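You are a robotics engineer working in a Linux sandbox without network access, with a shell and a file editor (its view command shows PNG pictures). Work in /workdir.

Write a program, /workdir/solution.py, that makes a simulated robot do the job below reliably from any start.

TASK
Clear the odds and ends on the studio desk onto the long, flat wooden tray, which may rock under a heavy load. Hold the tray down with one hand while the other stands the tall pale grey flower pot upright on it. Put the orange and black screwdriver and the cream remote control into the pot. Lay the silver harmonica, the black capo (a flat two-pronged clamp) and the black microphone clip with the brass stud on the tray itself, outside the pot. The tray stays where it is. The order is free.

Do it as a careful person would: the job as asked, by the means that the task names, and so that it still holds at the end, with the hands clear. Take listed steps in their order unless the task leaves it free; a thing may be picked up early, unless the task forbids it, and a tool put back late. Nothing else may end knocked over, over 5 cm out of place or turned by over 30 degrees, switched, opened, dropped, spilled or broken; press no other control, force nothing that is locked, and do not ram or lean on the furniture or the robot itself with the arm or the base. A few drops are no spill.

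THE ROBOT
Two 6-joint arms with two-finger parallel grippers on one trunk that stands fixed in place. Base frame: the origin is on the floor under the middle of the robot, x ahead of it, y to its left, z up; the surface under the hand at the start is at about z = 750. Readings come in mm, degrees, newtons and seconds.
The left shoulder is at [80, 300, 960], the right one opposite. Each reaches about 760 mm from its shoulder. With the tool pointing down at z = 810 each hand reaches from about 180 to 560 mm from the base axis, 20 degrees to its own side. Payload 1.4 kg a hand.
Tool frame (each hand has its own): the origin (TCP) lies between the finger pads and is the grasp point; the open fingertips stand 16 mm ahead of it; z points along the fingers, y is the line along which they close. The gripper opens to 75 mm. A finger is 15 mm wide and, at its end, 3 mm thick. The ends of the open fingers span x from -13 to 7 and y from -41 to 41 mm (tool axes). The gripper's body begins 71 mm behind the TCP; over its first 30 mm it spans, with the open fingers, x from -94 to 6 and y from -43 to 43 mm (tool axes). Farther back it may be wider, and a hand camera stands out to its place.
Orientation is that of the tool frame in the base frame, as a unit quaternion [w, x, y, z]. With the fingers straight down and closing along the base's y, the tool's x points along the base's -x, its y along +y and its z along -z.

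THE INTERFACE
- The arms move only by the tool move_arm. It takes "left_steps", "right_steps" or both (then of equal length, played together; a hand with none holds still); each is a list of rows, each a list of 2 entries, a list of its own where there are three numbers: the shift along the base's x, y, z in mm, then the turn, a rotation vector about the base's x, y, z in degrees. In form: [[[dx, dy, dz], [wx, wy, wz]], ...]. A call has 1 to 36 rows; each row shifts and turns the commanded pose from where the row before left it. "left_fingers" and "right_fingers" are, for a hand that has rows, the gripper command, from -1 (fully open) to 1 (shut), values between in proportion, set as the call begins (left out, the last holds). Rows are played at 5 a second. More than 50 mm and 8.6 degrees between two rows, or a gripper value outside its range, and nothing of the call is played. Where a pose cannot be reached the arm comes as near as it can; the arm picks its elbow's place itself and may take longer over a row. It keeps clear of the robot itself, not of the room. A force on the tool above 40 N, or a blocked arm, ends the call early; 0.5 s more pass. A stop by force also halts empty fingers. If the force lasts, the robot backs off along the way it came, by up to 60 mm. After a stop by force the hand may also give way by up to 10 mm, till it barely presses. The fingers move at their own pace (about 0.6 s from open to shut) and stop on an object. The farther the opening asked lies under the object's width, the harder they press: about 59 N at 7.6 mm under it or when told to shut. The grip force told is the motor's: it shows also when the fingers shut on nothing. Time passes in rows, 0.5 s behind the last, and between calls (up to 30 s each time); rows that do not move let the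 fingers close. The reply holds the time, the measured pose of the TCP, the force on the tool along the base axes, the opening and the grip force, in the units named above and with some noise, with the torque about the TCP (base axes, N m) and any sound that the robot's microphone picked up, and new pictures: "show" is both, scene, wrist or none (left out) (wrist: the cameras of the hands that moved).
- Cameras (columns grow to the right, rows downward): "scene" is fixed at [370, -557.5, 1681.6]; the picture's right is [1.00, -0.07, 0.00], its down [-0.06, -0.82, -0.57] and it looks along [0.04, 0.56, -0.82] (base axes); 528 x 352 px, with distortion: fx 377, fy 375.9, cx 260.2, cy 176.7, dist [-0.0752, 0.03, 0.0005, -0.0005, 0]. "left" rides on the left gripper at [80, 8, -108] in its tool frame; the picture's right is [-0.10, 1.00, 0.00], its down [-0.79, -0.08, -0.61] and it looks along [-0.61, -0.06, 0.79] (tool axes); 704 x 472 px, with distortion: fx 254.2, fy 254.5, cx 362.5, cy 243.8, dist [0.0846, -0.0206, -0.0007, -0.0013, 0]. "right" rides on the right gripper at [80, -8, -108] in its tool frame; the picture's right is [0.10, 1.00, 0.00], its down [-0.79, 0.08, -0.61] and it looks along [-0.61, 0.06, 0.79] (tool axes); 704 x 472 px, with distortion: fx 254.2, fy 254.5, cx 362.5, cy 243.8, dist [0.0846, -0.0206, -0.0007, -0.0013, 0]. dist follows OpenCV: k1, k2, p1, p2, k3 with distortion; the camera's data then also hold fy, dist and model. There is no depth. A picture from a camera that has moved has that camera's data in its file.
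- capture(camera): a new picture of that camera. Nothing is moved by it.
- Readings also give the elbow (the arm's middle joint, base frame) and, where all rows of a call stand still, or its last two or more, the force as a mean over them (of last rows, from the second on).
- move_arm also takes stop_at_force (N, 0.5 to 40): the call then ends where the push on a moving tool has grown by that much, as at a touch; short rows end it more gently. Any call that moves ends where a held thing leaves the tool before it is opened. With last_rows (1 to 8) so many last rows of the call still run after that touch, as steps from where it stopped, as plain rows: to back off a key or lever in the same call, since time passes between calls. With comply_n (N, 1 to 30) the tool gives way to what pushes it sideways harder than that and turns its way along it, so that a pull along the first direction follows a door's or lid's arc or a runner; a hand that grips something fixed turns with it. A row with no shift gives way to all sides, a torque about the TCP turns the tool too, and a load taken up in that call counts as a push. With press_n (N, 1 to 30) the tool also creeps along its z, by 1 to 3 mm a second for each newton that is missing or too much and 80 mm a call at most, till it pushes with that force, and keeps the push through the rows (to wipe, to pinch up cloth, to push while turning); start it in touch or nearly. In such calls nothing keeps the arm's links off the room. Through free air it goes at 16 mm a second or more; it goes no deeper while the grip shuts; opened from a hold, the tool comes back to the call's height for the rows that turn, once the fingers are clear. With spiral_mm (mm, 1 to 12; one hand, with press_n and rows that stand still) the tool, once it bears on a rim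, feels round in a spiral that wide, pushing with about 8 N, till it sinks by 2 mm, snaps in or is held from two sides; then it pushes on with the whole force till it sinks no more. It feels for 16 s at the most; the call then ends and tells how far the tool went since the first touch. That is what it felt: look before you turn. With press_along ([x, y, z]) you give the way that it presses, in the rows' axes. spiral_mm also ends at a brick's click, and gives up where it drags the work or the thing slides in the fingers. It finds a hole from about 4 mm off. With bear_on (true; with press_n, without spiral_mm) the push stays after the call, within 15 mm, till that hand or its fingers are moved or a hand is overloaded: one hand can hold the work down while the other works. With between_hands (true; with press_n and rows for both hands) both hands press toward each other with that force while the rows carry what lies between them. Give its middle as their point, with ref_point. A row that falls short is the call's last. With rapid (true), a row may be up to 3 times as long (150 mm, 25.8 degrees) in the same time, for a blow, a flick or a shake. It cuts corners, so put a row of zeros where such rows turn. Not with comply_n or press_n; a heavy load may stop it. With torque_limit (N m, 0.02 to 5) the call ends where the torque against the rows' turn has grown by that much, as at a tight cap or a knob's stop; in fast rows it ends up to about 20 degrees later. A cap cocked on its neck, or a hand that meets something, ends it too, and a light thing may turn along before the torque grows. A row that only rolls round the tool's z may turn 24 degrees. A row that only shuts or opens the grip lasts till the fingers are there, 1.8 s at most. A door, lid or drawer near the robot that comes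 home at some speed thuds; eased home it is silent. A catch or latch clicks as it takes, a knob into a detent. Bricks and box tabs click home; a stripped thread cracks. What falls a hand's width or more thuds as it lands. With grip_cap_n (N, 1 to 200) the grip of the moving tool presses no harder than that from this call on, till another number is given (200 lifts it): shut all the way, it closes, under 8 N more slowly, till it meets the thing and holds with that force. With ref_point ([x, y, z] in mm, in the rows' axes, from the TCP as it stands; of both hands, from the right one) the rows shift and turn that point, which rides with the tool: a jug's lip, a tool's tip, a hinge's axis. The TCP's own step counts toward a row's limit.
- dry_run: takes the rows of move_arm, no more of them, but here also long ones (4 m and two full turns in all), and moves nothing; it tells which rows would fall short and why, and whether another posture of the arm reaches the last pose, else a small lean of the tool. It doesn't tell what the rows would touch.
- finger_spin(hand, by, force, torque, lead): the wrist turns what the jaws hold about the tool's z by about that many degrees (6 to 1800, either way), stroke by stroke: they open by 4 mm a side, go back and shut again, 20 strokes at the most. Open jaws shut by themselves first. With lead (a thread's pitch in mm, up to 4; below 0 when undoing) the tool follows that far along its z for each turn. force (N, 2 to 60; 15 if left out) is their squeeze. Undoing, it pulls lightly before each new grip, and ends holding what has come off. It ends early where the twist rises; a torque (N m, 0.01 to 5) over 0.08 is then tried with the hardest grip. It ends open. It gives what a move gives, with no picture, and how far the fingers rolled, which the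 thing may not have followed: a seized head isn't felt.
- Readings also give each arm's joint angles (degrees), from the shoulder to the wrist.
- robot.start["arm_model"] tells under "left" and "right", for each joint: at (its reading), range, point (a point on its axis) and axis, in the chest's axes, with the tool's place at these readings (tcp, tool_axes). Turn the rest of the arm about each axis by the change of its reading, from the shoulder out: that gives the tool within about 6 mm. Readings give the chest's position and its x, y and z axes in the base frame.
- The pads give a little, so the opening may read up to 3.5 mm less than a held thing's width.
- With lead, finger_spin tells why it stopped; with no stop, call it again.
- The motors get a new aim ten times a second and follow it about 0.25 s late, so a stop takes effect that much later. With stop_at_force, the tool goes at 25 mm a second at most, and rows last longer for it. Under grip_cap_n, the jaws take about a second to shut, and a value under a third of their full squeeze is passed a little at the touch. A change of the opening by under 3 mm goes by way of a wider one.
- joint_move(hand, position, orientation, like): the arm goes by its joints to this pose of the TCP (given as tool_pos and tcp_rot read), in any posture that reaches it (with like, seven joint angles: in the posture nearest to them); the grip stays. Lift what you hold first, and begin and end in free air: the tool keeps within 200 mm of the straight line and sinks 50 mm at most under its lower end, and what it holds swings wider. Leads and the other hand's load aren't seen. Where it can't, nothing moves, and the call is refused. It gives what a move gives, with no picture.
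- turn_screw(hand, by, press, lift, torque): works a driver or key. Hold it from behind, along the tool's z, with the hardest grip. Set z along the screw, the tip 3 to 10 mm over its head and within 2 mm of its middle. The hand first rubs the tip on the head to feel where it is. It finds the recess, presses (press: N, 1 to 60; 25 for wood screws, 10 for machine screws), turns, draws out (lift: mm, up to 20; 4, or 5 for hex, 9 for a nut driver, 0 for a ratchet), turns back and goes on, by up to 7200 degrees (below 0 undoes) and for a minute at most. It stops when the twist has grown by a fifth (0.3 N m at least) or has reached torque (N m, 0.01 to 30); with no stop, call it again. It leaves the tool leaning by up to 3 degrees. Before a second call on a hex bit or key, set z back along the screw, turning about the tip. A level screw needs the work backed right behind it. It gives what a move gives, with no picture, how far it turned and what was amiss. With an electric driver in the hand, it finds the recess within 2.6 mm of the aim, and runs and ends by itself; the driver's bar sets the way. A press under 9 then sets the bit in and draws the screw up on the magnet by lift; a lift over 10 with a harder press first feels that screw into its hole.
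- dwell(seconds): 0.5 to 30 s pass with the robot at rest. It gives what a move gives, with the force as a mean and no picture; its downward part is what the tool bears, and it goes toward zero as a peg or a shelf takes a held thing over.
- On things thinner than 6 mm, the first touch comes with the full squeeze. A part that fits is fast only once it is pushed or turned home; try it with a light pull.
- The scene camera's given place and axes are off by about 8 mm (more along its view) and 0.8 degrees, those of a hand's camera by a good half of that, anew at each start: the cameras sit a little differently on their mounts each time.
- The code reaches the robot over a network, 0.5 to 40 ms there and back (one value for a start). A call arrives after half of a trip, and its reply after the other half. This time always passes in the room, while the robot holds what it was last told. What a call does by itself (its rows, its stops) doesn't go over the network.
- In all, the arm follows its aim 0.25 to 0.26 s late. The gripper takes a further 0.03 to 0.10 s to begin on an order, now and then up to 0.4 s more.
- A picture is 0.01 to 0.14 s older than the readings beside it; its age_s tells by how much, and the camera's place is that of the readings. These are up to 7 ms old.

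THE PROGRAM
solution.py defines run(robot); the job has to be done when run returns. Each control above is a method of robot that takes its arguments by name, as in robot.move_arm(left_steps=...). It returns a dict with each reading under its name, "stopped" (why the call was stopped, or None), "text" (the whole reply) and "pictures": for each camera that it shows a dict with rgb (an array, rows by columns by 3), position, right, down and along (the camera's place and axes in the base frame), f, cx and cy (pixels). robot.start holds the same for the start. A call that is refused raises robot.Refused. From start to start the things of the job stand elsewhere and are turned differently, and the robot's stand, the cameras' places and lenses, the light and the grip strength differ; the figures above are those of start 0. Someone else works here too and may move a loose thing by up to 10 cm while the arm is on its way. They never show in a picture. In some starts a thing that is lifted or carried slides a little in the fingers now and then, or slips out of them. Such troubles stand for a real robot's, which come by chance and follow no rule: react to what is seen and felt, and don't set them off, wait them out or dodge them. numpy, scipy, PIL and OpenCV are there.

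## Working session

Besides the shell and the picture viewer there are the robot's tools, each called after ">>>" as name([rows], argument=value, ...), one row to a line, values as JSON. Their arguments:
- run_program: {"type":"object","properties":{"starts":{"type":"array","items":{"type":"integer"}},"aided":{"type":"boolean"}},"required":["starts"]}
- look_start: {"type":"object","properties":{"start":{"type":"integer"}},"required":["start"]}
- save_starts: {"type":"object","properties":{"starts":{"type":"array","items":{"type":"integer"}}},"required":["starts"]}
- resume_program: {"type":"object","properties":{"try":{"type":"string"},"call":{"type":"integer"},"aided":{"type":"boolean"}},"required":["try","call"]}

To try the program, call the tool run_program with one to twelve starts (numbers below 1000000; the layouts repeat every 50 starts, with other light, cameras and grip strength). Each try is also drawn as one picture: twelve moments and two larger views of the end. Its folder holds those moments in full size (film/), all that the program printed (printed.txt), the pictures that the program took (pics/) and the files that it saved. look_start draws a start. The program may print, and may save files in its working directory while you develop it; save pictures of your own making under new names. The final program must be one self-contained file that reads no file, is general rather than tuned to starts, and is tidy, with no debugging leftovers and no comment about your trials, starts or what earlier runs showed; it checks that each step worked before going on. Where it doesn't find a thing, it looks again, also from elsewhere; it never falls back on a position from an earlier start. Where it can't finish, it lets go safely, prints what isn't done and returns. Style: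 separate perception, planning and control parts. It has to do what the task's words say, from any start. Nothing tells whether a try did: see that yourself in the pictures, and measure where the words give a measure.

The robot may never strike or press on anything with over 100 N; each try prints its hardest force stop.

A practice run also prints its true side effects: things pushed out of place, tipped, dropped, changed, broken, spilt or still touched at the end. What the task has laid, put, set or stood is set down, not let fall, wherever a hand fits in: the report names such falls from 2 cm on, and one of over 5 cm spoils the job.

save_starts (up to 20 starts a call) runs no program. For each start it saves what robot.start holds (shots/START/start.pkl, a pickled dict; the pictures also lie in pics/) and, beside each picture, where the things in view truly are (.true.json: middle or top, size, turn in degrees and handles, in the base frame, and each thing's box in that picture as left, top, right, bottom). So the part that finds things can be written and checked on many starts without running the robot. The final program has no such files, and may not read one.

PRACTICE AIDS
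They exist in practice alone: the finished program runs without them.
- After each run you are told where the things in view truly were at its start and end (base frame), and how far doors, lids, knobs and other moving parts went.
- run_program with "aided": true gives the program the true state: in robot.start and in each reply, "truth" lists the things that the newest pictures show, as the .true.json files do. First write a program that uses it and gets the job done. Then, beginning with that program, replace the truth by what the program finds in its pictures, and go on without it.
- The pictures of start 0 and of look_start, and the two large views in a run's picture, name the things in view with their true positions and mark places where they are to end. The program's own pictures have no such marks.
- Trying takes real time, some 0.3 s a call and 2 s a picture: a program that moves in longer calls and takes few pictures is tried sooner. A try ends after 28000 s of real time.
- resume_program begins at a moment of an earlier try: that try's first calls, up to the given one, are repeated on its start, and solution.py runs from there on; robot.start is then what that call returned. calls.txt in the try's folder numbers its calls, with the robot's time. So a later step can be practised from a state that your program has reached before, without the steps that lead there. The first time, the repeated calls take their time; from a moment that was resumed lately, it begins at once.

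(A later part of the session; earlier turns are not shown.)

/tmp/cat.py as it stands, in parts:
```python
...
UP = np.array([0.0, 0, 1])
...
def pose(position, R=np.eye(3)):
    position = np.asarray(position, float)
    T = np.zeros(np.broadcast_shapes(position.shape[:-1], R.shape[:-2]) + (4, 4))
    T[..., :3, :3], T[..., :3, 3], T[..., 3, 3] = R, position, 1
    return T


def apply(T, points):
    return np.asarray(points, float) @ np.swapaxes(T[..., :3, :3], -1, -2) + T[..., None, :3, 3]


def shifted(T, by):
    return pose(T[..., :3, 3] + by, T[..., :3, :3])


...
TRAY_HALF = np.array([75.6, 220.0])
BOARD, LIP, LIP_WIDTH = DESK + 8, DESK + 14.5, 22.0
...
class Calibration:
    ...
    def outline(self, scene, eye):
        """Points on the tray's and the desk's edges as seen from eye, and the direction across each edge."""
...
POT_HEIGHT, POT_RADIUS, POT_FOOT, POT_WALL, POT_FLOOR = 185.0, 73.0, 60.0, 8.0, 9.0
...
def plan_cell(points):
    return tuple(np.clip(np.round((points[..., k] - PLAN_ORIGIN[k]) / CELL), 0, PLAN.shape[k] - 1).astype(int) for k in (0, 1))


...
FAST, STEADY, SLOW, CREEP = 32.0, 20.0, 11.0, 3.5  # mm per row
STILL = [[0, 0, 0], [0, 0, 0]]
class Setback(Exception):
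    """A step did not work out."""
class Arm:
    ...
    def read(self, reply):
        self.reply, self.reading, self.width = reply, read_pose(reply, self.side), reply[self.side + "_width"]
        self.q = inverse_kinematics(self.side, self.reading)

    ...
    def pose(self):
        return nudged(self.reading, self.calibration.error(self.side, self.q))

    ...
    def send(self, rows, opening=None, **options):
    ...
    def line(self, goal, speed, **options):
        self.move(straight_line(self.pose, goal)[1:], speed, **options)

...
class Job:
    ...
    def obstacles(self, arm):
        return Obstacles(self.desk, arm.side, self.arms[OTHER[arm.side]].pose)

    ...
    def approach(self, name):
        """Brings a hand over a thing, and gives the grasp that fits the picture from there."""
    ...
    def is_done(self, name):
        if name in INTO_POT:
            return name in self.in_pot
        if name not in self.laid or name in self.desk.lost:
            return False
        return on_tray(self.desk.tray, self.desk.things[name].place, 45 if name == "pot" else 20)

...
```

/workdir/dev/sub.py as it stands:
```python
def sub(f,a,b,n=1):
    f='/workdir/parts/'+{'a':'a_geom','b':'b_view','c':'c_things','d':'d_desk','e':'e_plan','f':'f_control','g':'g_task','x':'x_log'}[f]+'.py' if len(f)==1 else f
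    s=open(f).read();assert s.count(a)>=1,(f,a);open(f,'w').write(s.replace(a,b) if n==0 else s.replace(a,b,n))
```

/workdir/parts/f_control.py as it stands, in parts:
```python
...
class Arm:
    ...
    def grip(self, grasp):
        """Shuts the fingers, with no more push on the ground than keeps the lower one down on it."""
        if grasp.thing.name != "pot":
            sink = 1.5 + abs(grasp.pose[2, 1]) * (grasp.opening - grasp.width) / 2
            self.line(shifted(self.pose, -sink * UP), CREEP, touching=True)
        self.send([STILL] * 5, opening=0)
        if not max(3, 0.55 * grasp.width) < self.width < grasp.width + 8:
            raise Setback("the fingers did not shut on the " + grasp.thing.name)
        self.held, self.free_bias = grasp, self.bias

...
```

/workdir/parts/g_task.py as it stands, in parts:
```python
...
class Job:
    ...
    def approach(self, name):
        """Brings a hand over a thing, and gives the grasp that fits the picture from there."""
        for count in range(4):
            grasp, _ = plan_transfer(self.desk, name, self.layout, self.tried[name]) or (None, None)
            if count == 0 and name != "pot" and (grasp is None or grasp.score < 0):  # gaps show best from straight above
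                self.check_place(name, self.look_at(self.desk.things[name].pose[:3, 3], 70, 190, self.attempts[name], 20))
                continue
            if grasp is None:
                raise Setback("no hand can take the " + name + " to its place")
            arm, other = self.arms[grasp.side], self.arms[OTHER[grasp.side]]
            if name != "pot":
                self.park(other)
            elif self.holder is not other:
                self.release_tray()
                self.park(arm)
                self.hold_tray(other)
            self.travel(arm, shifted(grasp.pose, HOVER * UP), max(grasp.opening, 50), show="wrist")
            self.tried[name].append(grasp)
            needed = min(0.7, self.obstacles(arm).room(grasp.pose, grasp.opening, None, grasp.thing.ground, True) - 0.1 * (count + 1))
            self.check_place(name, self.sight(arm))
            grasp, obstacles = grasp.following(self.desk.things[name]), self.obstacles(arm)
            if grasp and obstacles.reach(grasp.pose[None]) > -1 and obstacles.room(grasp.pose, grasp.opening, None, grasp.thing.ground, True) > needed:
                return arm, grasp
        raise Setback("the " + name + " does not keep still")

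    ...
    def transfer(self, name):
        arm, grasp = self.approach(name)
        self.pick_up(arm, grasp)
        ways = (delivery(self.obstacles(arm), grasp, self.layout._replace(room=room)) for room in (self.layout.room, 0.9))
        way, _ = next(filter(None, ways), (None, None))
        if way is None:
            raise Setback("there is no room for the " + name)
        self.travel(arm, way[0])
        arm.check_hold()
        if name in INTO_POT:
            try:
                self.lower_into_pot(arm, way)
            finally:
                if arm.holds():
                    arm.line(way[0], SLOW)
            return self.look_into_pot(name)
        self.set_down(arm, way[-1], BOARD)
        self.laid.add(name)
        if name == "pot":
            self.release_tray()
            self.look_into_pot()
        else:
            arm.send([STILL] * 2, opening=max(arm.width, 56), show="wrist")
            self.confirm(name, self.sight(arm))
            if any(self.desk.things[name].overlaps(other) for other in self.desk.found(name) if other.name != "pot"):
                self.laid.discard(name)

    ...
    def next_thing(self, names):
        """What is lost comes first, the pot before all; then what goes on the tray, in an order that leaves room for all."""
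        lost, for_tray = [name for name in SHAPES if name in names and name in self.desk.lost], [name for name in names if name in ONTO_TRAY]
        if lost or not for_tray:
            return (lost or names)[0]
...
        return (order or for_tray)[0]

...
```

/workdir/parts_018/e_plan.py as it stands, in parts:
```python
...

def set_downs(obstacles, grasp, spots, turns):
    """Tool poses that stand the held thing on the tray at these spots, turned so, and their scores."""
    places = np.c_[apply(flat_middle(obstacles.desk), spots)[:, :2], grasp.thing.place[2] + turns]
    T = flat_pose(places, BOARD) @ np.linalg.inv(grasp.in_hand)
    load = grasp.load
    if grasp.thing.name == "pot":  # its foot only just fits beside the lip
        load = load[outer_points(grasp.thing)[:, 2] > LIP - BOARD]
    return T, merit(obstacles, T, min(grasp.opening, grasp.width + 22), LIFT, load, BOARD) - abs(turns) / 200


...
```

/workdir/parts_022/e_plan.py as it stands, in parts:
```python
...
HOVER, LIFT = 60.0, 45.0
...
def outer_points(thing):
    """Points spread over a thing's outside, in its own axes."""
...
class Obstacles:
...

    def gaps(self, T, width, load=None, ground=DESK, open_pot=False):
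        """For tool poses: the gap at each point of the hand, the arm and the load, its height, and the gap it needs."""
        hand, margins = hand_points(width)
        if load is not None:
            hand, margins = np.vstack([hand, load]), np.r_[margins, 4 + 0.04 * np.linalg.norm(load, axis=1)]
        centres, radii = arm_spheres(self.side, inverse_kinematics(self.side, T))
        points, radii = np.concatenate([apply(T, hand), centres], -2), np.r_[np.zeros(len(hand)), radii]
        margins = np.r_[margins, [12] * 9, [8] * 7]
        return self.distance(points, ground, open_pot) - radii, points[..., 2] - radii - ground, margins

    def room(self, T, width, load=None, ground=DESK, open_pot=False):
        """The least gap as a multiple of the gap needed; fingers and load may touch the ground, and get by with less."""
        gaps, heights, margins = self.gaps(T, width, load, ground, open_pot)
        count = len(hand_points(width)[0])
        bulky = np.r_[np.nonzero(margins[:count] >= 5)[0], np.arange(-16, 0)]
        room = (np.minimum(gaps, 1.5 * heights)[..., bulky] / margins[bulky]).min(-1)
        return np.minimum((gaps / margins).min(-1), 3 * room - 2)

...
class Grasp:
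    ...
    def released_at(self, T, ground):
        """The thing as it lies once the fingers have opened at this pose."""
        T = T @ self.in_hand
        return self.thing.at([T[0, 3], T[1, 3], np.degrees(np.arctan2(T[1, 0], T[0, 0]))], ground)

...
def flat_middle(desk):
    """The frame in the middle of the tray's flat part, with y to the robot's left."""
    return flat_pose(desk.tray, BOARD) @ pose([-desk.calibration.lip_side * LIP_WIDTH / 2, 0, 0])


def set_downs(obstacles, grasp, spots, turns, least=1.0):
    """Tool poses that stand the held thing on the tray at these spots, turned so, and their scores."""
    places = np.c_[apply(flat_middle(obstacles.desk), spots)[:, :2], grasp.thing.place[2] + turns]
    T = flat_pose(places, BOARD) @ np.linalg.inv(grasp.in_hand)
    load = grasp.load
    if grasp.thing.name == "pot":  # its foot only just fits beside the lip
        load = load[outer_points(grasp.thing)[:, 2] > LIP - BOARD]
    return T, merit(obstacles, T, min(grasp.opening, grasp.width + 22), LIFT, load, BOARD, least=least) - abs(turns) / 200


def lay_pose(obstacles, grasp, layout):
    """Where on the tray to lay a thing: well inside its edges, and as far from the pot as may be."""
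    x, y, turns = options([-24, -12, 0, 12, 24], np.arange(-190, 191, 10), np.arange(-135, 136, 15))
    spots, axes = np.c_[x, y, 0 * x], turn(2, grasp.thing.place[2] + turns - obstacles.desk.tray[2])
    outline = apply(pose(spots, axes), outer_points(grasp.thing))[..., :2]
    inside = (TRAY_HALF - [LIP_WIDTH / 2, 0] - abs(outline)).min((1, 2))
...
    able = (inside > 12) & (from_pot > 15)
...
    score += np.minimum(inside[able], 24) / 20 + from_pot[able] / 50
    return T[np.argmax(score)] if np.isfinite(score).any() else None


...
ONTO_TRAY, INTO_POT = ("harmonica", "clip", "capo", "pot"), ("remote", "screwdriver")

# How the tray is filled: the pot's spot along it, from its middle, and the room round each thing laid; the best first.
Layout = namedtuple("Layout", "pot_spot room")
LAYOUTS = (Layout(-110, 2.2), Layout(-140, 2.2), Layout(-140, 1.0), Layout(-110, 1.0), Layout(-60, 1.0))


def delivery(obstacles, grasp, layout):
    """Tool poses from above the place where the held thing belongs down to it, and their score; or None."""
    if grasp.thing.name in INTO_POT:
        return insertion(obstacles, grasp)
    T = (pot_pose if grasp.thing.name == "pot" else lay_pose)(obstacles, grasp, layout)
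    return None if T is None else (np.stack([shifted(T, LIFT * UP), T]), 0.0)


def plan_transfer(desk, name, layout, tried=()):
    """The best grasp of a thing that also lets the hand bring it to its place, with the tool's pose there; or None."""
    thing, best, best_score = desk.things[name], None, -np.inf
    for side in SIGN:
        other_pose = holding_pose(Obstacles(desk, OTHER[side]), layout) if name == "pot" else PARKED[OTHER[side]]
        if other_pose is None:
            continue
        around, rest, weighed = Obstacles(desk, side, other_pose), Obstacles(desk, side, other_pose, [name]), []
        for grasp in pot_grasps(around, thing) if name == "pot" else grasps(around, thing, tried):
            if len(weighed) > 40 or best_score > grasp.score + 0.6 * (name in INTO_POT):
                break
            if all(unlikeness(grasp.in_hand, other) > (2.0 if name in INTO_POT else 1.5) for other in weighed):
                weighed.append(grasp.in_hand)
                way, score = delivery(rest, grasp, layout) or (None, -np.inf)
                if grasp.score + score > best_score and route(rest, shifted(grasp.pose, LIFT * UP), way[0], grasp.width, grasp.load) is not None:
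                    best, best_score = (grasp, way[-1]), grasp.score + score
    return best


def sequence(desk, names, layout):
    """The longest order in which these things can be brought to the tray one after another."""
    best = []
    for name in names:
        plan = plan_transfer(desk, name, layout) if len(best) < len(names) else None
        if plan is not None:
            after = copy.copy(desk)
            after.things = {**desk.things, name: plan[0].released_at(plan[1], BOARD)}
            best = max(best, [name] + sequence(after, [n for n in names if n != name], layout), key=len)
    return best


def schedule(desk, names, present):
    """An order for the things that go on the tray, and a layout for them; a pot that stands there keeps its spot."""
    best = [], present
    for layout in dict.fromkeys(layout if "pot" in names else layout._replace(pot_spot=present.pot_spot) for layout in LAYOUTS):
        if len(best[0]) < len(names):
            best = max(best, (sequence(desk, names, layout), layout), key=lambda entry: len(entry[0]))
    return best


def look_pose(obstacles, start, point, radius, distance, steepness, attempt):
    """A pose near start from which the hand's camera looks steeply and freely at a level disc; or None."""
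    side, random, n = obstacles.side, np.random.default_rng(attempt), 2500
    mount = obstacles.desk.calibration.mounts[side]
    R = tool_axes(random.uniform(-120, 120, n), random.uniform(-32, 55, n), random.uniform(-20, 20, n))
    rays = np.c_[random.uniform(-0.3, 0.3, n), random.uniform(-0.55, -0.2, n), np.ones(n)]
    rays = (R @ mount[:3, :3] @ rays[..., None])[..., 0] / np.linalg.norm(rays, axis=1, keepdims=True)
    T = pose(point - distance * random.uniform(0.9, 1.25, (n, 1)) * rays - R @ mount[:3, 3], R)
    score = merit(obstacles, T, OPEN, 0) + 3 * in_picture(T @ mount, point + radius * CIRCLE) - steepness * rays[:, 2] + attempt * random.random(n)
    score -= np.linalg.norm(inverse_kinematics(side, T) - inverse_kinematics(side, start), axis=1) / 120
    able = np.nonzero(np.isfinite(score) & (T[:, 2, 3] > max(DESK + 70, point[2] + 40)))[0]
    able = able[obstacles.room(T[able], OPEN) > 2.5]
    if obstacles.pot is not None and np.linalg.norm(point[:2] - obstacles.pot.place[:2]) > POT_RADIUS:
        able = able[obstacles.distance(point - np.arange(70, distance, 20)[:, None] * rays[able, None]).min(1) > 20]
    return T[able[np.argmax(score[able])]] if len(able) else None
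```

```bash
cd /workdir/dev && export OMP_NUM_THREADS=1 OPENBLAS_NUM_THREADS=1 && python - <<'E'
from sub import sub
sub('e','def set_downs(obstacles, grasp, spots, turns, least=1.0):','def set_downs(obstacles, grasp, spots, turns):')
sub('e','LIFT, load, BOARD, least=least) - abs(turns) / 200','LIFT, load, BOARD) - abs(turns) / 200')
sub('e','''    def gaps(self, T, width''','''    def apart(self, points):
        """The level distance to all that stands higher than the tray's lip."""
        return self.layers[(*plan_cell(points), 2)]

    def gaps(self, T, width''')
sub('e','''    outline = apply(pose(spots, axes), outer_points(grasp.thing))[..., :2]
    inside = (TRAY_HALF - [LIP_WIDTH / 2, 0] - abs(outline)).min((1, 2))
    from_pot = abs(outline[..., 1] - layout.pot_spot).min(1) - POT_RADIUS
    able = (inside > 12) & (from_pot > 15)
    T, score = set_downs(obstacles, grasp, spots[able], turns[able], layout.room)
''','''    outline = apply(pose(spots, axes), outer_points(grasp.thing))
    inside = (TRAY_HALF - [LIP_WIDTH / 2, 0] - abs(outline[..., :2])).min((1, 2))
    from_pot = abs(outline[..., 1] - layout.pot_spot).min(1) - POT_RADIUS
    able = (inside > 10) & (from_pot > 15) & (obstacles.apart(apply(flat_middle(obstacles.desk), outline)).min(1) >= layout.gap)
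    T, score = set_downs(obstacles, grasp, spots[able], turns[able])
''')
sub('e','''# How the tray is filled: the pot's spot along it, from its middle, and the room round each thing laid; the best first.
Layout = namedtuple("Layout", "pot_spot room")
LAYOUTS = (Layout(-110, 2.2), Layout(-140, 2.2), Layout(-140, 1.0), Layout(-110, 1.0), Layout(-60, 1.0))
''','''# How the tray is filled: the pot's spot along it, from its middle, and the gap between the things laid; the best first.
Layout = namedtuple("Layout", "pot_spot gap")
LAYOUTS = (Layout(-110, 14), Layout(-140, 14), Layout(-110, 8), Layout(-60, 8), Layout(-140, 0))
''')
sub('e','''    return None if T is None else (np.stack([shifted(T, LIFT * UP), T]), 0.0)
''','''    if T is None:
        return None
    length_used = np.ptp(apply(np.linalg.inv(flat_middle(obstacles.desk)) @ T, grasp.load)[:, 1]) * (grasp.thing.name != "pot")
    return np.stack([shifted(T, LIFT * UP), T]), -max(length_used - 55, 0) / 60
''')
sub('e',"bring it to its place, with the tool's pose there; or None.","bring it to its place, with the way down to that; or None.")
sub('e','best, best_score = (grasp, way[-1]), grasp.score + score','best, best_score = (grasp, way), grasp.score + score')
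sub('e','plan[0].released_at(plan[1], BOARD)','plan[0].released_at(plan[1][-1], BOARD)')
s=open('/workdir/parts/e_plan.py').read();a=s.index('def schedule');b=s.index('def look_pose')
sub('e',s[a:b],'''def schedule(desk, names, laid, present):
    """An order and a layout for the things that go on the tray; at need one of those laid already is moved to make room."""
    layouts = list(dict.fromkeys(layout if "pot" in names else layout._replace(pot_spot=present.pot_spot) for layout in LAYOUTS))
    best = [], present
    for moved, layout in [([], layout) for layout in layouts] + [([name], layouts[-1]) for name in laid]:
        order = sequence(desk, moved + names, layout)
        if len(order) == len(moved + names):
            return order, layout
        if not moved and len(order) > len(best[0]):
            best = order, layout
    return best


''')
sub('g','''        order, self.layout = schedule(self.desk, for_tray, self.layout)
''','''        laid = [name for name in ONTO_TRAY if name != "pot" and self.is_done(name) and self.attempts[name] < 4]
        order, self.layout = schedule(self.desk, for_tray, laid, self.layout)
''')
sub('g','''"""Brings a hand over a thing, and gives the grasp that fits the picture from there."""''','''"""Brings a hand over a thing; gives the grasp that fits the picture from there, and the way down to the thing's place."""''')
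sub('g','grasp, _ = plan_transfer(','grasp, way = plan_transfer(')
sub('g','return arm, grasp\n','return arm, grasp, way\n')
sub('g','arm, grasp = self.approach(name)','arm, grasp, way = self.approach(name)')
sub('g','''        ways = (delivery(self.obstacles(arm), grasp, self.layout._replace(room=room)) for room in (self.layout.room, 0.9))
        way, _ = next(filter(None, ways), (None, None))
        if way is None:
            raise Setback("there is no room for the " + name)
''','')
sub('f','''            self.line(shifted(self.pose, -sink * UP), CREEP, touching=True)
        self.send([STILL] * 5''','''            push = self.reply[self.side + "_ft_force"][2]
            self.line(shifted(self.pose, -sink * 10 / max(push, 10) * UP), CREEP, touching=True)
        self.send([STILL] * 5''')
E
./build.sh; timeout 570 python fake.py 1 16 4 43 39 10 0 | sed 's/ skew[^|]*//g' | cut -c1-400
```

```text
1864 solution.py
4 38s harmonica (-110, 14) left 1.7 w28 o46| clip (-110, 14) left 1.8 w55 o75| capo (-110, 14) left 0.3 w9 o30| pot (-110, 14) right 1.4 w9 o52| remote (-110, 14) right 1.4 w34 o49| screwdriver (-110, 14) left 2.3 w32 o58| All is done.
16 46s harmonica (-110, 14) left 2.4 w28 o58| clip (-110, 14) left 1.7 w55 o75| capo (-110, 14) right 0.7 w9 o30| pot (-110, 14) right 1.9 w9 o52| remote (-110, 14) right 2.1 w34 o60| screwdriver (-110, 14) left 2.7 w32 o58| All is done.
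43 34s harmonica (-110, 14) left 2.4 w28 o58| clip (-110, 14) left 1.1 w52 o65| capo (-110, 14) left 0.3 w9 o30| pot (-110, 14) right 1.4 w9 o52| remote (-110, 14) right 2.3 w34 o60| screwdriver (-110, 14) left 2.3 w32 o58| All is done.
39 36s harmonica (-110, 14) left 2.3 w28 o58| clip (-110, 14) left 1.7 w55 o75| capo (-110, 14) left 0.1 w9 o32| pot (-110, 14) right 1.4 w9 o52| remote (-110, 14) right 2.3 w34 o60| screwdriver (-110, 14) left 1.7 w32 o58| All is done.
10 50s harmonica (-110, 14) left 0.6 w28 o46| clip (-110, 14) left 1.7 w55 o75| capo (-110, 14) right 0.7 w9 o30| pot (-110, 14) right 1.9 w9 o52| remote (-110, 14) right 2.2 w34 o49| screwdriver (-110, 14) left 2.7 w32 o58| All is done.
0 48s harmonica (-110, 14) left 2.4 w28 o58| clip (-110, 14) left 1.7 w55 o75| capo (-110, 14) left 0.8 w43 o66| pot (-110, 14) right 1.8 w9 o52| remote (-110, 14) right 1.7 w34 o60| screwdriver (-110, 14) left 2.7 w32 o58| All is done.
```

```bash
cd /workdir && ls && ls parts runs | tail -40 && wc -l parts/*.py solution.py && cat dev/build.sh
```

```text
cache
dev
parts
parts_015
parts_017
parts_018
parts_019
parts_022
pics
runs
shots
solution.py
start0
015_start1
015_start10
015_start25
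015_start36
015_start39
015_start44
016_start25
017_start58
017_start60
017_start75
017_start86
018_start110
018_start52
018_start56
018_start57
018_start61
018_start62
018_start63
018_start86
020_start128
021_start106
021_start160
021_start54
021_start59
021_start73
021_start89
021_start93
021_start94
022_start53
022_start64
022_start65
022_start66
022_start67
022_start68
022_start69
022_start70
022_start71
022_start72
022_start91
022_start98
   122 parts/a_geom.py
   354 parts/b_view.py
   286 parts/c_things.py
   121 parts/d_desk.py
   440 parts/e_plan.py
   158 parts/f_control.py
   310 parts/g_task.py
    40 parts/x_ctrl0.py
    42 parts/x_exp1.py
    27 parts/x_exp2.py
    14 parts/x_exp3.py
    73 parts/x_log.py
  1864 solution.py
  3851 total
#!/bin/sh
cd /workdir; cat parts/[a-w]_*.py > solution.py; [ "$1" = final ] || cat parts/x_log.py >> solution.py; wc -l solution.py
```

```bash
cd /workdir && cp -r parts parts_023 && cat parts/a_geom.py parts/b_view.py
```

```text
import copy
import itertools
from collections import namedtuple

import cv2
import numpy as np
from scipy.ndimage import gaussian_filter1d
from scipy.sparse.csgraph import dijkstra
from scipy.spatial.transform import Rotation

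# =============================================================================
# Geometry: poses are 4 x 4 matrices in the base frame, in mm and degrees
# =============================================================================

DESK = 750.0
SIGN = {"left": 1, "right": -1}
OTHER = {"left": "right", "right": "left"}
JOINT_LOW = np.array([-140.0, -80, 30, -84, 8, -114])
JOINT_HIGH = np.array([165.0, 110, 168, 84, 172, 114])
UPPER_ARM, FOREARM, FOREARM_BEND = 264.0, np.hypot(60, 245), np.arctan2(60, 245)
WRIST_LINK, WRIST_TO_TCP = 74.0, np.array([44.0, 0, 166.2])
UP = np.array([0.0, 0, 1])


def turn(axis, degrees):
    """Rotation matrices about the x (0), y (1) or z (2) axis."""
    a = np.radians(np.asarray(degrees, float))
    i, j = (axis + 1) % 3, (axis + 2) % 3
    R = np.zeros(a.shape + (3, 3))
    R[..., axis, axis] = 1
    R[..., i, i] = R[..., j, j] = np.cos(a)
    R[..., j, i], R[..., i, j] = np.sin(a), -np.sin(a)
    return R


def from_rotvec(degrees):
    degrees = np.array(degrees, float)
    return Rotation.from_rotvec(degrees.reshape(-1, 3), degrees=True).as_matrix().reshape(degrees.shape + (3,))


def to_rotvec(R):
    return Rotation.from_matrix(R.reshape(-1, 3, 3)).as_rotvec(degrees=True).reshape(R.shape[:-1])


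def pose(position, R=np.eye(3)):
    position = np.asarray(position, float)
    T = np.zeros(np.broadcast_shapes(position.shape[:-1], R.shape[:-2]) + (4, 4))
    T[..., :3, :3], T[..., :3, 3], T[..., 3, 3] = R, position, 1
    return T


def apply(T, points):
    return np.asarray(points, float) @ np.swapaxes(T[..., :3, :3], -1, -2) + T[..., None, :3, 3]


def shifted(T, by):
    return pose(T[..., :3, 3] + by, T[..., :3, :3])


def nudged(T, twist):
    """The pose shifted by twist[:3] and turned about its own origin by twist[3:]."""
    return pose(T[..., :3, 3] + twist[..., :3], from_rotvec(twist[..., 3:]) @ T[..., :3, :3])


def twist_between(A, B):
    return np.concatenate([B[..., :3, 3] - A[..., :3, 3], to_rotvec(B[..., :3, :3] @ np.swapaxes(A[..., :3, :3], -1, -2))], -1)


def tool_axes(yaw, lean=0.0, tilt=0.0):
    """Fingers down, leant about their closing line, tilted across it and turned about the vertical."""
    return turn(2, yaw) @ turn(0, tilt) @ turn(1, -np.asarray(lean, float)) @ np.diag([-1.0, 1, -1])


def inverse_kinematics(side, T):
    """Joint angles for tool poses; a pose out of reach gets a stretched elbow, which is out of range."""
    s, R = SIGN[side], T[..., :3, :3]
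    wrist = T[..., :3, 3] - R @ WRIST_TO_TCP - [60, 300 * s, 960]
    swing = np.degrees(np.arctan2(wrist[..., 1], wrist[..., 0]))
    R = turn(2, -swing) @ R
    pitch = np.arctan2(R[..., 0, 2], R[..., 2, 2]) % (2 * np.pi)
    out = np.hypot(wrist[..., 0], wrist[..., 1]) - 20 - WRIST_LINK * np.sin(pitch)
    up = wrist[..., 2] - WRIST_LINK * np.cos(pitch)
    bend = np.arccos(np.clip((out ** 2 + up ** 2 - UPPER_ARM ** 2 - FOREARM ** 2) / (2 * UPPER_ARM * FOREARM), -1, 1))
    shoulder = np.arctan2(out, up) - np.arctan2(FOREARM * np.sin(bend), UPPER_ARM + FOREARM * np.cos(bend))
    elbow = bend + FOREARM_BEND
    return np.degrees(np.stack([-s * np.radians(swing), shoulder, elbow, pitch - shoulder - elbow,
                                np.pi / 2 + s * np.arcsin(np.clip(R[..., 1, 2], -1, 1)),
                                -s * np.arctan2(R[..., 1, 0], R[..., 1, 1])], -1))


def joint_margin(q):
    return np.minimum(q - JOINT_LOW, JOINT_HIGH - q).min(-1)


def arm_chain(side, q):
    """The tool's pose, and a point and the direction of each joint's axis."""
    s, q = SIGN[side], np.asarray(q, float)
    base = turn(2, -s * q[..., 0])
    upper = base @ turn(1, q[..., 1])
    fore = upper @ turn(1, q[..., 2])
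    link = fore @ turn(1, q[..., 3])
    hand = link @ turn(0, s * (90 - q[..., 4]))
    tool = hand @ turn(2, -s * q[..., 5])
    foot = np.broadcast_to([60.0, 300 * s, 960], q.shape[:-1] + (3,))
    shoulder = foot + base[..., 0] * 20
    elbow = shoulder + upper[..., 2] * UPPER_ARM
    flex = elbow + fore @ [-60.0, 0, 245]
    wrist = flex + link[..., 2] * WRIST_LINK
    points = np.stack([foot, shoulder, elbow, flex, wrist, wrist], -2)
    axes = np.stack([-s * base[..., 2], base[..., 1], base[..., 1], base[..., 1], -s * link[..., 0], -s * tool[..., 2]], -2)
    return pose(wrist + tool @ WRIST_TO_TCP, tool), points, axes


def forward_kinematics(side, q):
    return arm_chain(side, q)[0]


def straight_line(A, B, step=10.0):
    """Poses from A to B, both included, at most step mm and half as many degrees apart."""
    twist = twist_between(A, B)
    n = int(max(np.linalg.norm(twist[:3]), 2 * np.linalg.norm(twist[3:])) / step) + 1
    return nudged(A, np.linspace(0, 1, n + 1)[:, None] * twist)


def box_corners(x, y, z):
    return np.array([[a, b, c] for a in x for b in y for c in z], float)


def arm_spheres(side, q):
    """Centres and radii of spheres that cover the arm from the elbow to the gripper's body and camera."""
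    T, points, axes = arm_chain(side, q)
    elbow, flex, wrist = points[..., 2, :], points[..., 3, :], points[..., 4, :]
    motor = SIGN[side] * axes[..., 4, :]
    links = [elbow + f * (flex - elbow) for f in (0, 0.3, 0.55, 0.8, 1)] + [wrist, wrist + 45 * motor, wrist + 80 * motor]
    links.append(flex + 0.45 * (wrist - flex) + 50 * motor)
    hand = apply(T, [[-44, 0, -115], [-44, 0, -145], [-44, 0, -180], [5, 0, -112], [30, 0, -114], [55, 0, -114], [82, 0, -113]])
    radii = np.array([55, 58, 52, 46, 46, 38, 44, 44, 40, 36, 36, 36, 12, 12, 13, 22], float)
    return np.concatenate([np.stack(links, -2), hand], -2), radii


def read_pose(reply, side):
    w, x, y, z = reply[side + "_tcp_rot"]
    return pose(reply[side + "_tool_pos"], Rotation.from_quat([x, y, z, w]).as_matrix())


# =============================================================================
# Perception: pictures, and the calibration of the hands on the tray's edges
# =============================================================================

TRAY_HALF = np.array([75.6, 220.0])
BOARD, LIP, LIP_WIDTH = DESK + 8, DESK + 14.5, 22.0
DESK_THICKNESS = 23.0
TRAY_TINT = 0.3


def flat_pose(place, z=DESK):
    """The pose of (x, y, yaw) on a level surface."""
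    place = np.asarray(place, float)
    return pose(np.concatenate([place[..., :2], np.full(place.shape[:-1] + (1,), z)], -1), turn(2, place[..., 2]))


def grid(xs, ys, z=0.0):
    x, y = np.meshgrid(xs, ys, indexing="ij")
    return np.stack([x, y, np.full(x.shape, z)], -1)


def bell(x, width):
    return np.exp(-0.5 * (x / width) ** 2)


class View:
    """One picture of a hand camera.

    tint is log(blue / red) above that of the desk's wood and light is log(brightness) above the
    wood's; shadows hardly change the tint. error is the twist from the hand's reading to its true pose.
    """

    def __init__(self, reply, side):
        self.side, self.lens = side, reply["pictures"][side]
        self.reading, self.width = read_pose(reply, side), reply[side + "_width"]
        self.q = inverse_kinematics(side, self.reading)
        axes = np.array([self.lens["right"], self.lens["down"], self.lens["along"]]).T
        self.given_mount = np.linalg.inv(self.reading) @ pose(self.lens["position"], Rotation.from_matrix(axes).as_matrix())
        self.mount, self.error, self.own_error = self.given_mount, np.zeros(6), np.zeros(6)
        colour = np.log(cv2.GaussianBlur(self.lens["rgb"].astype(np.float32), (0, 0), 0.8) + 6)
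        self.tint, self.light = colour[..., 2] - colour[..., 0], colour[..., 1].copy()
        self.other_arm = OTHER[side], read_pose(reply, OTHER[side])
        self.edges = None
        self.mask_robot()

    def camera(self, error=None):
        return nudged(self.reading, self.error if error is None else error) @ self.mount

    def project(self, points, camera=None):
        """Pixels of points; those behind or far beside the camera land outside the picture."""
        camera, lens = self.camera() if camera is None else camera, self.lens
        local = (points - camera[..., None, :3, 3]) @ camera[..., :3, :3]
        depth = np.maximum(local[..., 2], np.hypot(local[..., 0], local[..., 1]) / 2.2 + 1e-6)
        x, y = local[..., 0] / depth, local[..., 1] / depth
        k1, k2, p1, p2 = lens["dist"][:4]
        r = x * x + y * y
        radial = 1 + k1 * r + k2 * r * r
        return np.stack([lens["cx"] + lens["f"] * (x * radial + 2 * p1 * x * y + p2 * (r + 2 * x * x)),
                         lens["cy"] + lens["fy"] * (y * radial + 2 * p2 * x * y + p1 * (r + 2 * y * y))], -1)

    def trace(self, height):
        """For each pixel, where its ray meets a level plane."""
        lens, camera = self.lens, self.camera()
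        matrix = np.array([[lens["f"], 0, lens["cx"]], [0, lens["fy"], lens["cy"]], [0, 0, 1]])
        pixels = np.moveaxis(np.indices(self.tint.shape, np.float32)[::-1], 0, -1)
        rays = cv2.undistortPoints(pixels.reshape(-1, 1, 2), matrix, np.array(lens["dist"], float)).reshape(pixels.shape)
        rays = rays @ camera[:3, :2].T + camera[:3, 2]
        return camera[:3, 3] + rays * (height - camera[2, 3]) / np.minimum(rays[..., 2:], -1e-3)

    def edge_distances(self):
        """For each of eight directions, how far each pixel is from an edge that runs that way."""
        slopes = np.array([np.gradient(cv2.GaussianBlur(image, (0, 0), 0.9)) for image in (self.light, 0.8 * self.tint)])
        down, right = np.where((slopes[0] ** 2).sum(0) > (slopes[1] ** 2).sum(0), *slopes)
        edges = cv2.Canny(np.int16(1000 * right), np.int16(1000 * down), 8, 16, L2gradient=True) > 0
        angle = np.degrees(np.arctan2(right, -down))
        ways = [edges & (abs((angle - way + 90) % 180 - 90) < 20) for way in np.arange(0, 180, 22.5)]
        return np.stack([cv2.distanceTransform(np.uint8(~way), cv2.DIST_L2, 3) for way in ways])

    @staticmethod
    def sample(image, pixels):
        pixels = np.atleast_2d(pixels).astype(np.float32)
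        flat = pixels.reshape(-1, pixels.shape[-2], 2)
        return cv2.remap(image, flat, None, cv2.INTER_LINEAR).reshape(pixels.shape[:-1])

    def mask_robot(self):
        """usable is 0 where the hand's own gripper or the other arm is in the way."""
        self.usable = np.ones(self.tint.shape, np.float32)
        w = self.width / 2
        parts = [np.array([[9, s * (w - 2), 19], [9, s * (w + 5), 19], [-16, s * (w - 2), 16], [-60, s * (w - 3), -20], [10, s * (w + 18), -25],
                           [10, s * (w + 29), -60], [10, s * (w - 3), -60], [-94, s * (w - 3), -60], [10, s * (w + 25), -76]]) for s in (-1, 1)]
        parts.append(box_corners((14, -90), (-52, 52), (-62, -130)))
        for part in parts:
            cv2.fillConvexPoly(self.usable, cv2.convexHull(self.project(part, self.mount).astype(np.int32)), 0)
        self.usable[:4] = 0
        side, T = self.other_arm
        centres, radii = arm_spheres(side, inverse_kinematics(side, T))
        centres = np.vstack([centres, apply(T, [[-5, 0, -10], [-40, 0, -65]])])
        camera = self.camera()
        for centre, radius in zip(centres, np.r_[radii, 45, 75] + 12):
            if (centre - camera[:3, 3]) @ camera[:3, 2] > 0.3 * np.linalg.norm(centre - camera[:3, 3]):
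                cv2.fillConvexPoly(self.usable, cv2.convexHull(self.project(centre + radius * BALL).astype(np.int32)), 0)


BALL = box_corners((-1, 0, 1), (-1, 0, 1), (-1, 0, 1))
BALL = BALL / np.maximum(np.linalg.norm(BALL, axis=1, keepdims=True), 1)


# A finger's outline as the hand's camera sees it, along its back and its front: x, y beyond half the opening, z.
FINGER_EDGES = np.array([[[0, 1.0, 15], [-2.5, 0.8, 13.5], [-5, 0.6, 12], [-10, 0.8, 8], [-16, 0.5, 0], [-22, 1.3, -4], [-28, 1.9, -9]],
                         [[5, 4.7, 14], [5, 5.4, 10], [5, 6.3, 5], [5, 7.1, 0], [5, 8.2, -6], [5, 9.7, -12], [5, 12.3, -18]]])


def camera_mount(views):
    """Where the camera truly sits on the hand, from where its pictures show the dark, open fingers."""
    first, half = views[0], np.mean([view.width for view in views]) / 2
    edges = np.stack([(FINGER_EDGES + [0, half, 0]) * [1, sign, 1] for sign in (-1, 1)])
    outward = np.array([[1, -1], [-1, 1]])[..., None, None] * np.array([0, 1, 0])
    images = [np.log(cv2.GaussianBlur(view.lens["rgb"][..., 0].astype(np.float32), (0, 0), 0.7) + 20) for view in views]
    shift = np.zeros(3)
    for step, count, gap in ((1.0, 12, 1.6), (0.2, 7, 0.6)):
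        steps = step * np.arange(-count, count + 1)
        shifts = shift + box_corners(steps, steps, 2 * steps)
        mounts = first.given_mount @ pose(shifts)
        outside, inside = (first.project((edges + sign * gap * outward).reshape(-1, 3), mounts) for sign in (1, -1))
        scores = sum(np.tanh(2 * (View.sample(image, outside) - View.sample(image, inside))).mean(1) for image in images)
        shift = shifts[np.argmax(scores - ((shifts / [60, 60, 120]) ** 2).sum(1))]
    return first.given_mount @ pose(shift)


def error_basis(side, q):
    """How unknown offsets of the arm's joints, its stand and its tool move the tool, each by its usual size: 6 x 15."""
    T, points, axes = arm_chain(side, q)
    tcp, R = T[..., None, :3, 3], T[..., :3, :3]
    unit, none = np.broadcast_to(np.eye(3), R.shape), np.zeros(R.shape)
    shifts = [np.radians(np.cross(axes, tcp - points)), np.radians(np.cross(unit, tcp - points[..., :1, :])), unit, none]
    turns = [axes, unit, none, np.swapaxes(R, -1, -2)]
    sizes = np.array([0.7, 0.7, 1, 2.5, 2.5, 2.5] + [0.6] * 3 + [12] * 3 + [0.6] * 3)
    return np.swapaxes(np.concatenate([np.concatenate(shifts, -2), np.concatenate(turns, -2)], -1), -1, -2) * sizes


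class Calibration:
    """Estimates the tray's place, the desk's front edge and both arms' errors from all pictures so far."""

    OFFSETS = 15
    SCENE_SPREAD = np.array([100.0, 100, 20, 100])
    VIEW_SPREAD = np.array([1.4, 1.4, 1.4, 0.22, 0.22, 0.22])

    def __init__(self, views):
        self.views, self.lip_side = list(views), -1
        self.offsets = {side: np.zeros(self.OFFSETS) for side in SIGN}
        self.mounts, self.wood_tint, places = {}, {}, []
        for side in SIGN:
            own = [v for v in views if v.side == side]
            self.mounts[side] = camera_mount(own)
            self.wood_tint[side] = np.median([np.percentile(self.desk_samples(v, v.tint), 15) for v in own])
            for view in own:
                self.prepare(view)
            places.append(self.first_fix(own))
        self.scene = np.append(np.mean(places, 0), 0.0)
        self.scene[3] = self.scene[0] - TRAY_HALF[0] - 27
        for side, place in zip(SIGN, places):
            for view in views:
                if view.side == side:
                    true_pose = flat_pose(self.tray) @ np.linalg.inv(flat_pose(place)) @ nudged(view.reading, view.error)
                    view.error = twist_between(view.reading, true_pose)
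        self.refine(self.views, (16, 12, 8), with_desk=False)
        self.find_lip()
        self.find_desk_edge()
        self.refine(self.views, (8, 5, 3, 3))

    @property
    def tray(self):
        return self.scene[:3]

    @staticmethod
    def desk_samples(view, image):
        pixels = view.project(grid(np.arange(350, 640, 8.0), np.arange(-500, 400, 8.0), DESK))
        return view.sample(image, pixels)[view.sample(view.usable, pixels) > 0.9]

    def prepare(self, view):
        view.mount, view.error = self.mounts[view.side], self.error(view.side, view.q)
        view.mask_robot()
        view.tint -= self.wood_tint[view.side]
        tint, light = self.desk_samples(view, view.tint), self.desk_samples(view, view.light)
        wood = (tint > -0.1) & (tint < TRAY_TINT + 0.05)
        view.light -= np.median((light - tint)[wood]) if wood.sum() > 30 else np.percentile(view.light, 75)

    def first_fix(self, views):
        """Fits the tray's patch in one arm's pictures with a common error, from no knowledge of its place."""
        inside = grid(np.array([-65, -35, 0, 35, 65]), np.linspace(-210, 210, 15), BOARD - DESK).reshape(-1, 3)
        around = np.vstack([grid([-87, 87], np.linspace(-220, 220, 22)).reshape(-1, 3), grid(np.linspace(-70, 70, 8), [-232, 232]).reshape(-1, 3)])
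        maps = []
        for view in views:
            lit = (view.light > -0.7) * view.usable
            tray, desk = bell(view.tint - TRAY_TINT, 0.08) * lit, bell(view.tint, 0.1) * lit
            maps.append([cv2.GaussianBlur(m.astype(np.float32), (0, 0), 2.5) for m in (tray - 0.4 * view.usable, desk - tray)])
        random, scale = np.random.default_rng(0), np.array([50, 50, 5, 5, 2.5, 2.5])
        mean, cov = np.array([450.0, -10, 0, 0, 0, 0]), np.diag(scale ** 2)
        for _ in range(22):
            trials = random.multivariate_normal(mean, cov, 400)
            errors, T = np.c_[np.zeros((400, 2)), trials[:, 3:], np.zeros(400)], flat_pose(trials[:, :3])
            score = -0.3 * ((trials[:, 3:] / scale[3:]) ** 2).sum(1)
            for view, (tray, edge) in zip(views, maps):
                camera = view.camera(errors)
                score += view.sample(tray, view.project(apply(T, inside), camera)).sum(1)
                score += view.sample(edge, view.project(apply(T, around), camera)).sum(1)
            best = trials[np.argsort(-score)[:40]]
            mean, cov = best.mean(0), 0.35 * cov + 0.8 * np.cov(best.T)
        for view in views:
            view.error = np.r_[0, 0, mean[3:], 0]
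        return mean[:3]

    def outline(self, scene, eye):
        """Points on the tray's and the desk's edges as seen from eye, and the direction across each edge."""
        T = flat_pose(scene[:3], 0.0)
        local_eye = (eye - T[:3, 3]) @ T[:3, :3]
        long, short = np.arange(-210, 211, 7.0), np.arange(-45, 71, 5.0) * -self.lip_side
        points, inward = [], []
        for sign in (-1, 1):
            top = LIP if sign == self.lip_side else BOARD
            height = top if sign * local_eye[0] < TRAY_HALF[0] else top - 3.5
            points += [grid([sign * TRAY_HALF[0]], long, height)[0], grid(short, [sign * TRAY_HALF[1]], BOARD)[:, 0]]
            inward += [np.tile([-sign, 0, 0], (len(long), 1)), np.tile([0, -sign, 0], (len(short), 1))]
        points, inward = apply(T, np.vstack(points)), np.vstack(inward) @ T[:3, :3].T
        front = grid([scene[3]], np.arange(-500, 501, 10.0), DESK if eye[0] > scene[3] else DESK - DESK_THICKNESS)[0]
        is_desk = np.r_[np.zeros(len(points), bool), np.ones(len(front), bool)]
        return np.vstack([points, front]), np.vstack([inward, np.tile([-1, 0, 0], (len(front), 1))]), is_desk

    def measure(self, view, reach, with_desk):
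        """Looks for the edges within reach pixels; keeps what they tell as normal equations."""
        eye = view.camera()[:3, 3]
        points, across, is_desk = self.outline(self.scene, eye)
        pixels = view.project(points)
        along = view.project(points + np.cross(across, UP)) - pixels
        along /= np.linalg.norm(along, axis=1, keepdims=True) + 1e-9
        normal = along[:, ::-1] * [-1, 1]
        normal *= np.sign(((view.project(points + across) - pixels) * normal).sum(1))[:, None]
        steps = np.arange(-reach - 4, reach + 4.1, 0.5)
        line = pixels[:, None] + steps[:, None] * normal[:, None]
        profile = np.mean([view.sample(view.tint, line + k * along[:, None]) for k in (-2, 0, 2)], 0)
        before, after = np.roll(profile, 7, 1), np.roll(profile, -7, 1)
        plausible = (before < 0.2) & (after > 0.17) & ((after < 0.42) | is_desk[:, None]) & (abs(steps) <= reach)
        slope = gaussian_filter1d(profile, 2.0, axis=1, order=1) * 2
        rows = np.arange(len(points))
        k = np.clip(np.argmax(slope * plausible, 1), 1, len(steps) - 2)
        a, b, c = slope[rows, k - 1], slope[rows, k], slope[rows, k + 1]
        found = pixels + normal * (steps[k] + 0.25 * np.clip((a - c) / np.minimum(a - 2 * b + c, -1e-9), -2, 2))[:, None]
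        good = plausible[rows, k] & (b > 0.025) & (b >= np.maximum(a, c)) & (view.sample(view.usable, found) > 0.9)
        good &= ~is_desk | (with_desk and abs(eye[0] - self.scene[3]) > 8)
        state = np.r_[view.error, self.scene]

        def misses(x):
            return ((view.project(self.outline(x[6:], eye)[0][good], view.camera(x[:6])) - found[good]) * normal[good]).sum(1)

        miss = misses(state)
        J = np.array([misses(state + 0.01 * d) - miss for d in np.eye(10)]).T * 100
        weight = 1 / (1 + (5 * miss / reach) ** 2) / (4 * max(0.4, reach / 8) ** 2)
        view.edges = J.T @ (weight[:, None] * J), J.T @ (weight * (J @ state - miss))

    def solve(self):
        k, n = self.OFFSETS, len(self.views)
        size = 4 + 2 * k + 6 * n
        A, b, maps = np.eye(size), np.zeros(size), []
        known = np.r_[np.zeros(6), self.scene]
        for i, view in enumerate(self.views):
            M, first = np.zeros((10, size)), 4 + k * (view.side == "right")
            M[6:, :4] = np.diag(self.SCENE_SPREAD)
            M[:6, first:first + k] = error_basis(view.side, view.q)
            M[:6, 4 + 2 * k + 6 * i:][:, :6] = np.diag(self.VIEW_SPREAD)
            H, g = view.edges
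            A += M.T @ H @ M
            b += M.T @ (g - H @ known)
            maps.append(M)
        for M in maps[:2]:  # the readings of the first two pictures tie down the frame's x and y
            A += M[:2].T @ M[:2]
        x = np.linalg.solve(A, b)
        self.scene = self.scene + self.SCENE_SPREAD * x[:4]
        self.offsets = {"left": x[4:4 + k], "right": x[4 + k:4 + 2 * k]}
        for view, M, own in zip(self.views, maps, x[4 + 2 * k:].reshape(n, 6)):
            view.error, view.own_error = M[:6] @ x, own * self.VIEW_SPREAD

    def refine(self, views, reaches, with_desk=True):
        for reach in reaches:
            for view in views:
                self.measure(view, reach, with_desk)
            self.solve()

    def row_means(self, points_for, image_of):
        """The mean of an image's values along each row of a grid of points, over all views."""
        total = count = 0
        for view in self.views:
            pixels = view.project(points_for(view))
            usable = view.sample(view.usable, pixels)
            total, count = total + usable * view.sample(image_of(view), pixels), count + usable
        return total.sum(1) / (count.sum(1) + 1e-6)

    def find_lip(self):
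        """The foot of the tray's lip shows as a dark line."""
        darkness = []
        for sign in (-1, 1):
            band = grid(sign * (TRAY_HALF[0] - np.arange(10.0, 36)), np.arange(-190, 191, 5.0), BOARD - DESK + 3)
            light = self.row_means(lambda v: apply(flat_pose(self.tray), band), lambda v: v.light)
            darkness.append(np.median(light) - light.min())
        self.lip_side = -1 if darkness[0] > darkness[1] else 1

    def find_desk_edge(self):
        """The desk begins where the wood does; a camera in front of it sees its face as well."""
        xs = self.tray[0] - TRAY_HALF[0] + np.arange(-130.0, 0)
        band = grid(xs, self.tray[1] + np.arange(-400, 401, 10.0), DESK)
        wood = self.row_means(lambda v: band - DESK_THICKNESS * UP * (band[..., :1] > v.camera()[0, 3]),
                              lambda v: (v.tint < 0.2).astype(np.float32))
        self.scene[3] = xs[np.argmin(np.cumsum(wood - 0.5))]

    def add(self, view):
        self.prepare(view)
        self.views.append(view)
        self.refine([view], (14, 9, 5, 3))

    def error(self, side, q):
        """The twist from the reading to the true pose, with what pictures from near postures showed besides."""
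        near = [v for v in self.views if v.side == side]
        weights = bell(np.linalg.norm(np.array([v.q for v in near]) - q[..., None, :], axis=-1), 18)
        besides = weights @ np.array([v.own_error for v in near]) / (weights.sum(-1, keepdims=True) + 0.2)
        return error_basis(side, q) @ self.offsets[side] + besides

    def joints(self, side, T):
        """The joint readings at which the tool truly has these poses."""
        q = inverse_kinematics(side, T)
        for _ in range(2):
            q = inverse_kinematics(side, nudged(T, -self.error(side, q)))
        return q
```

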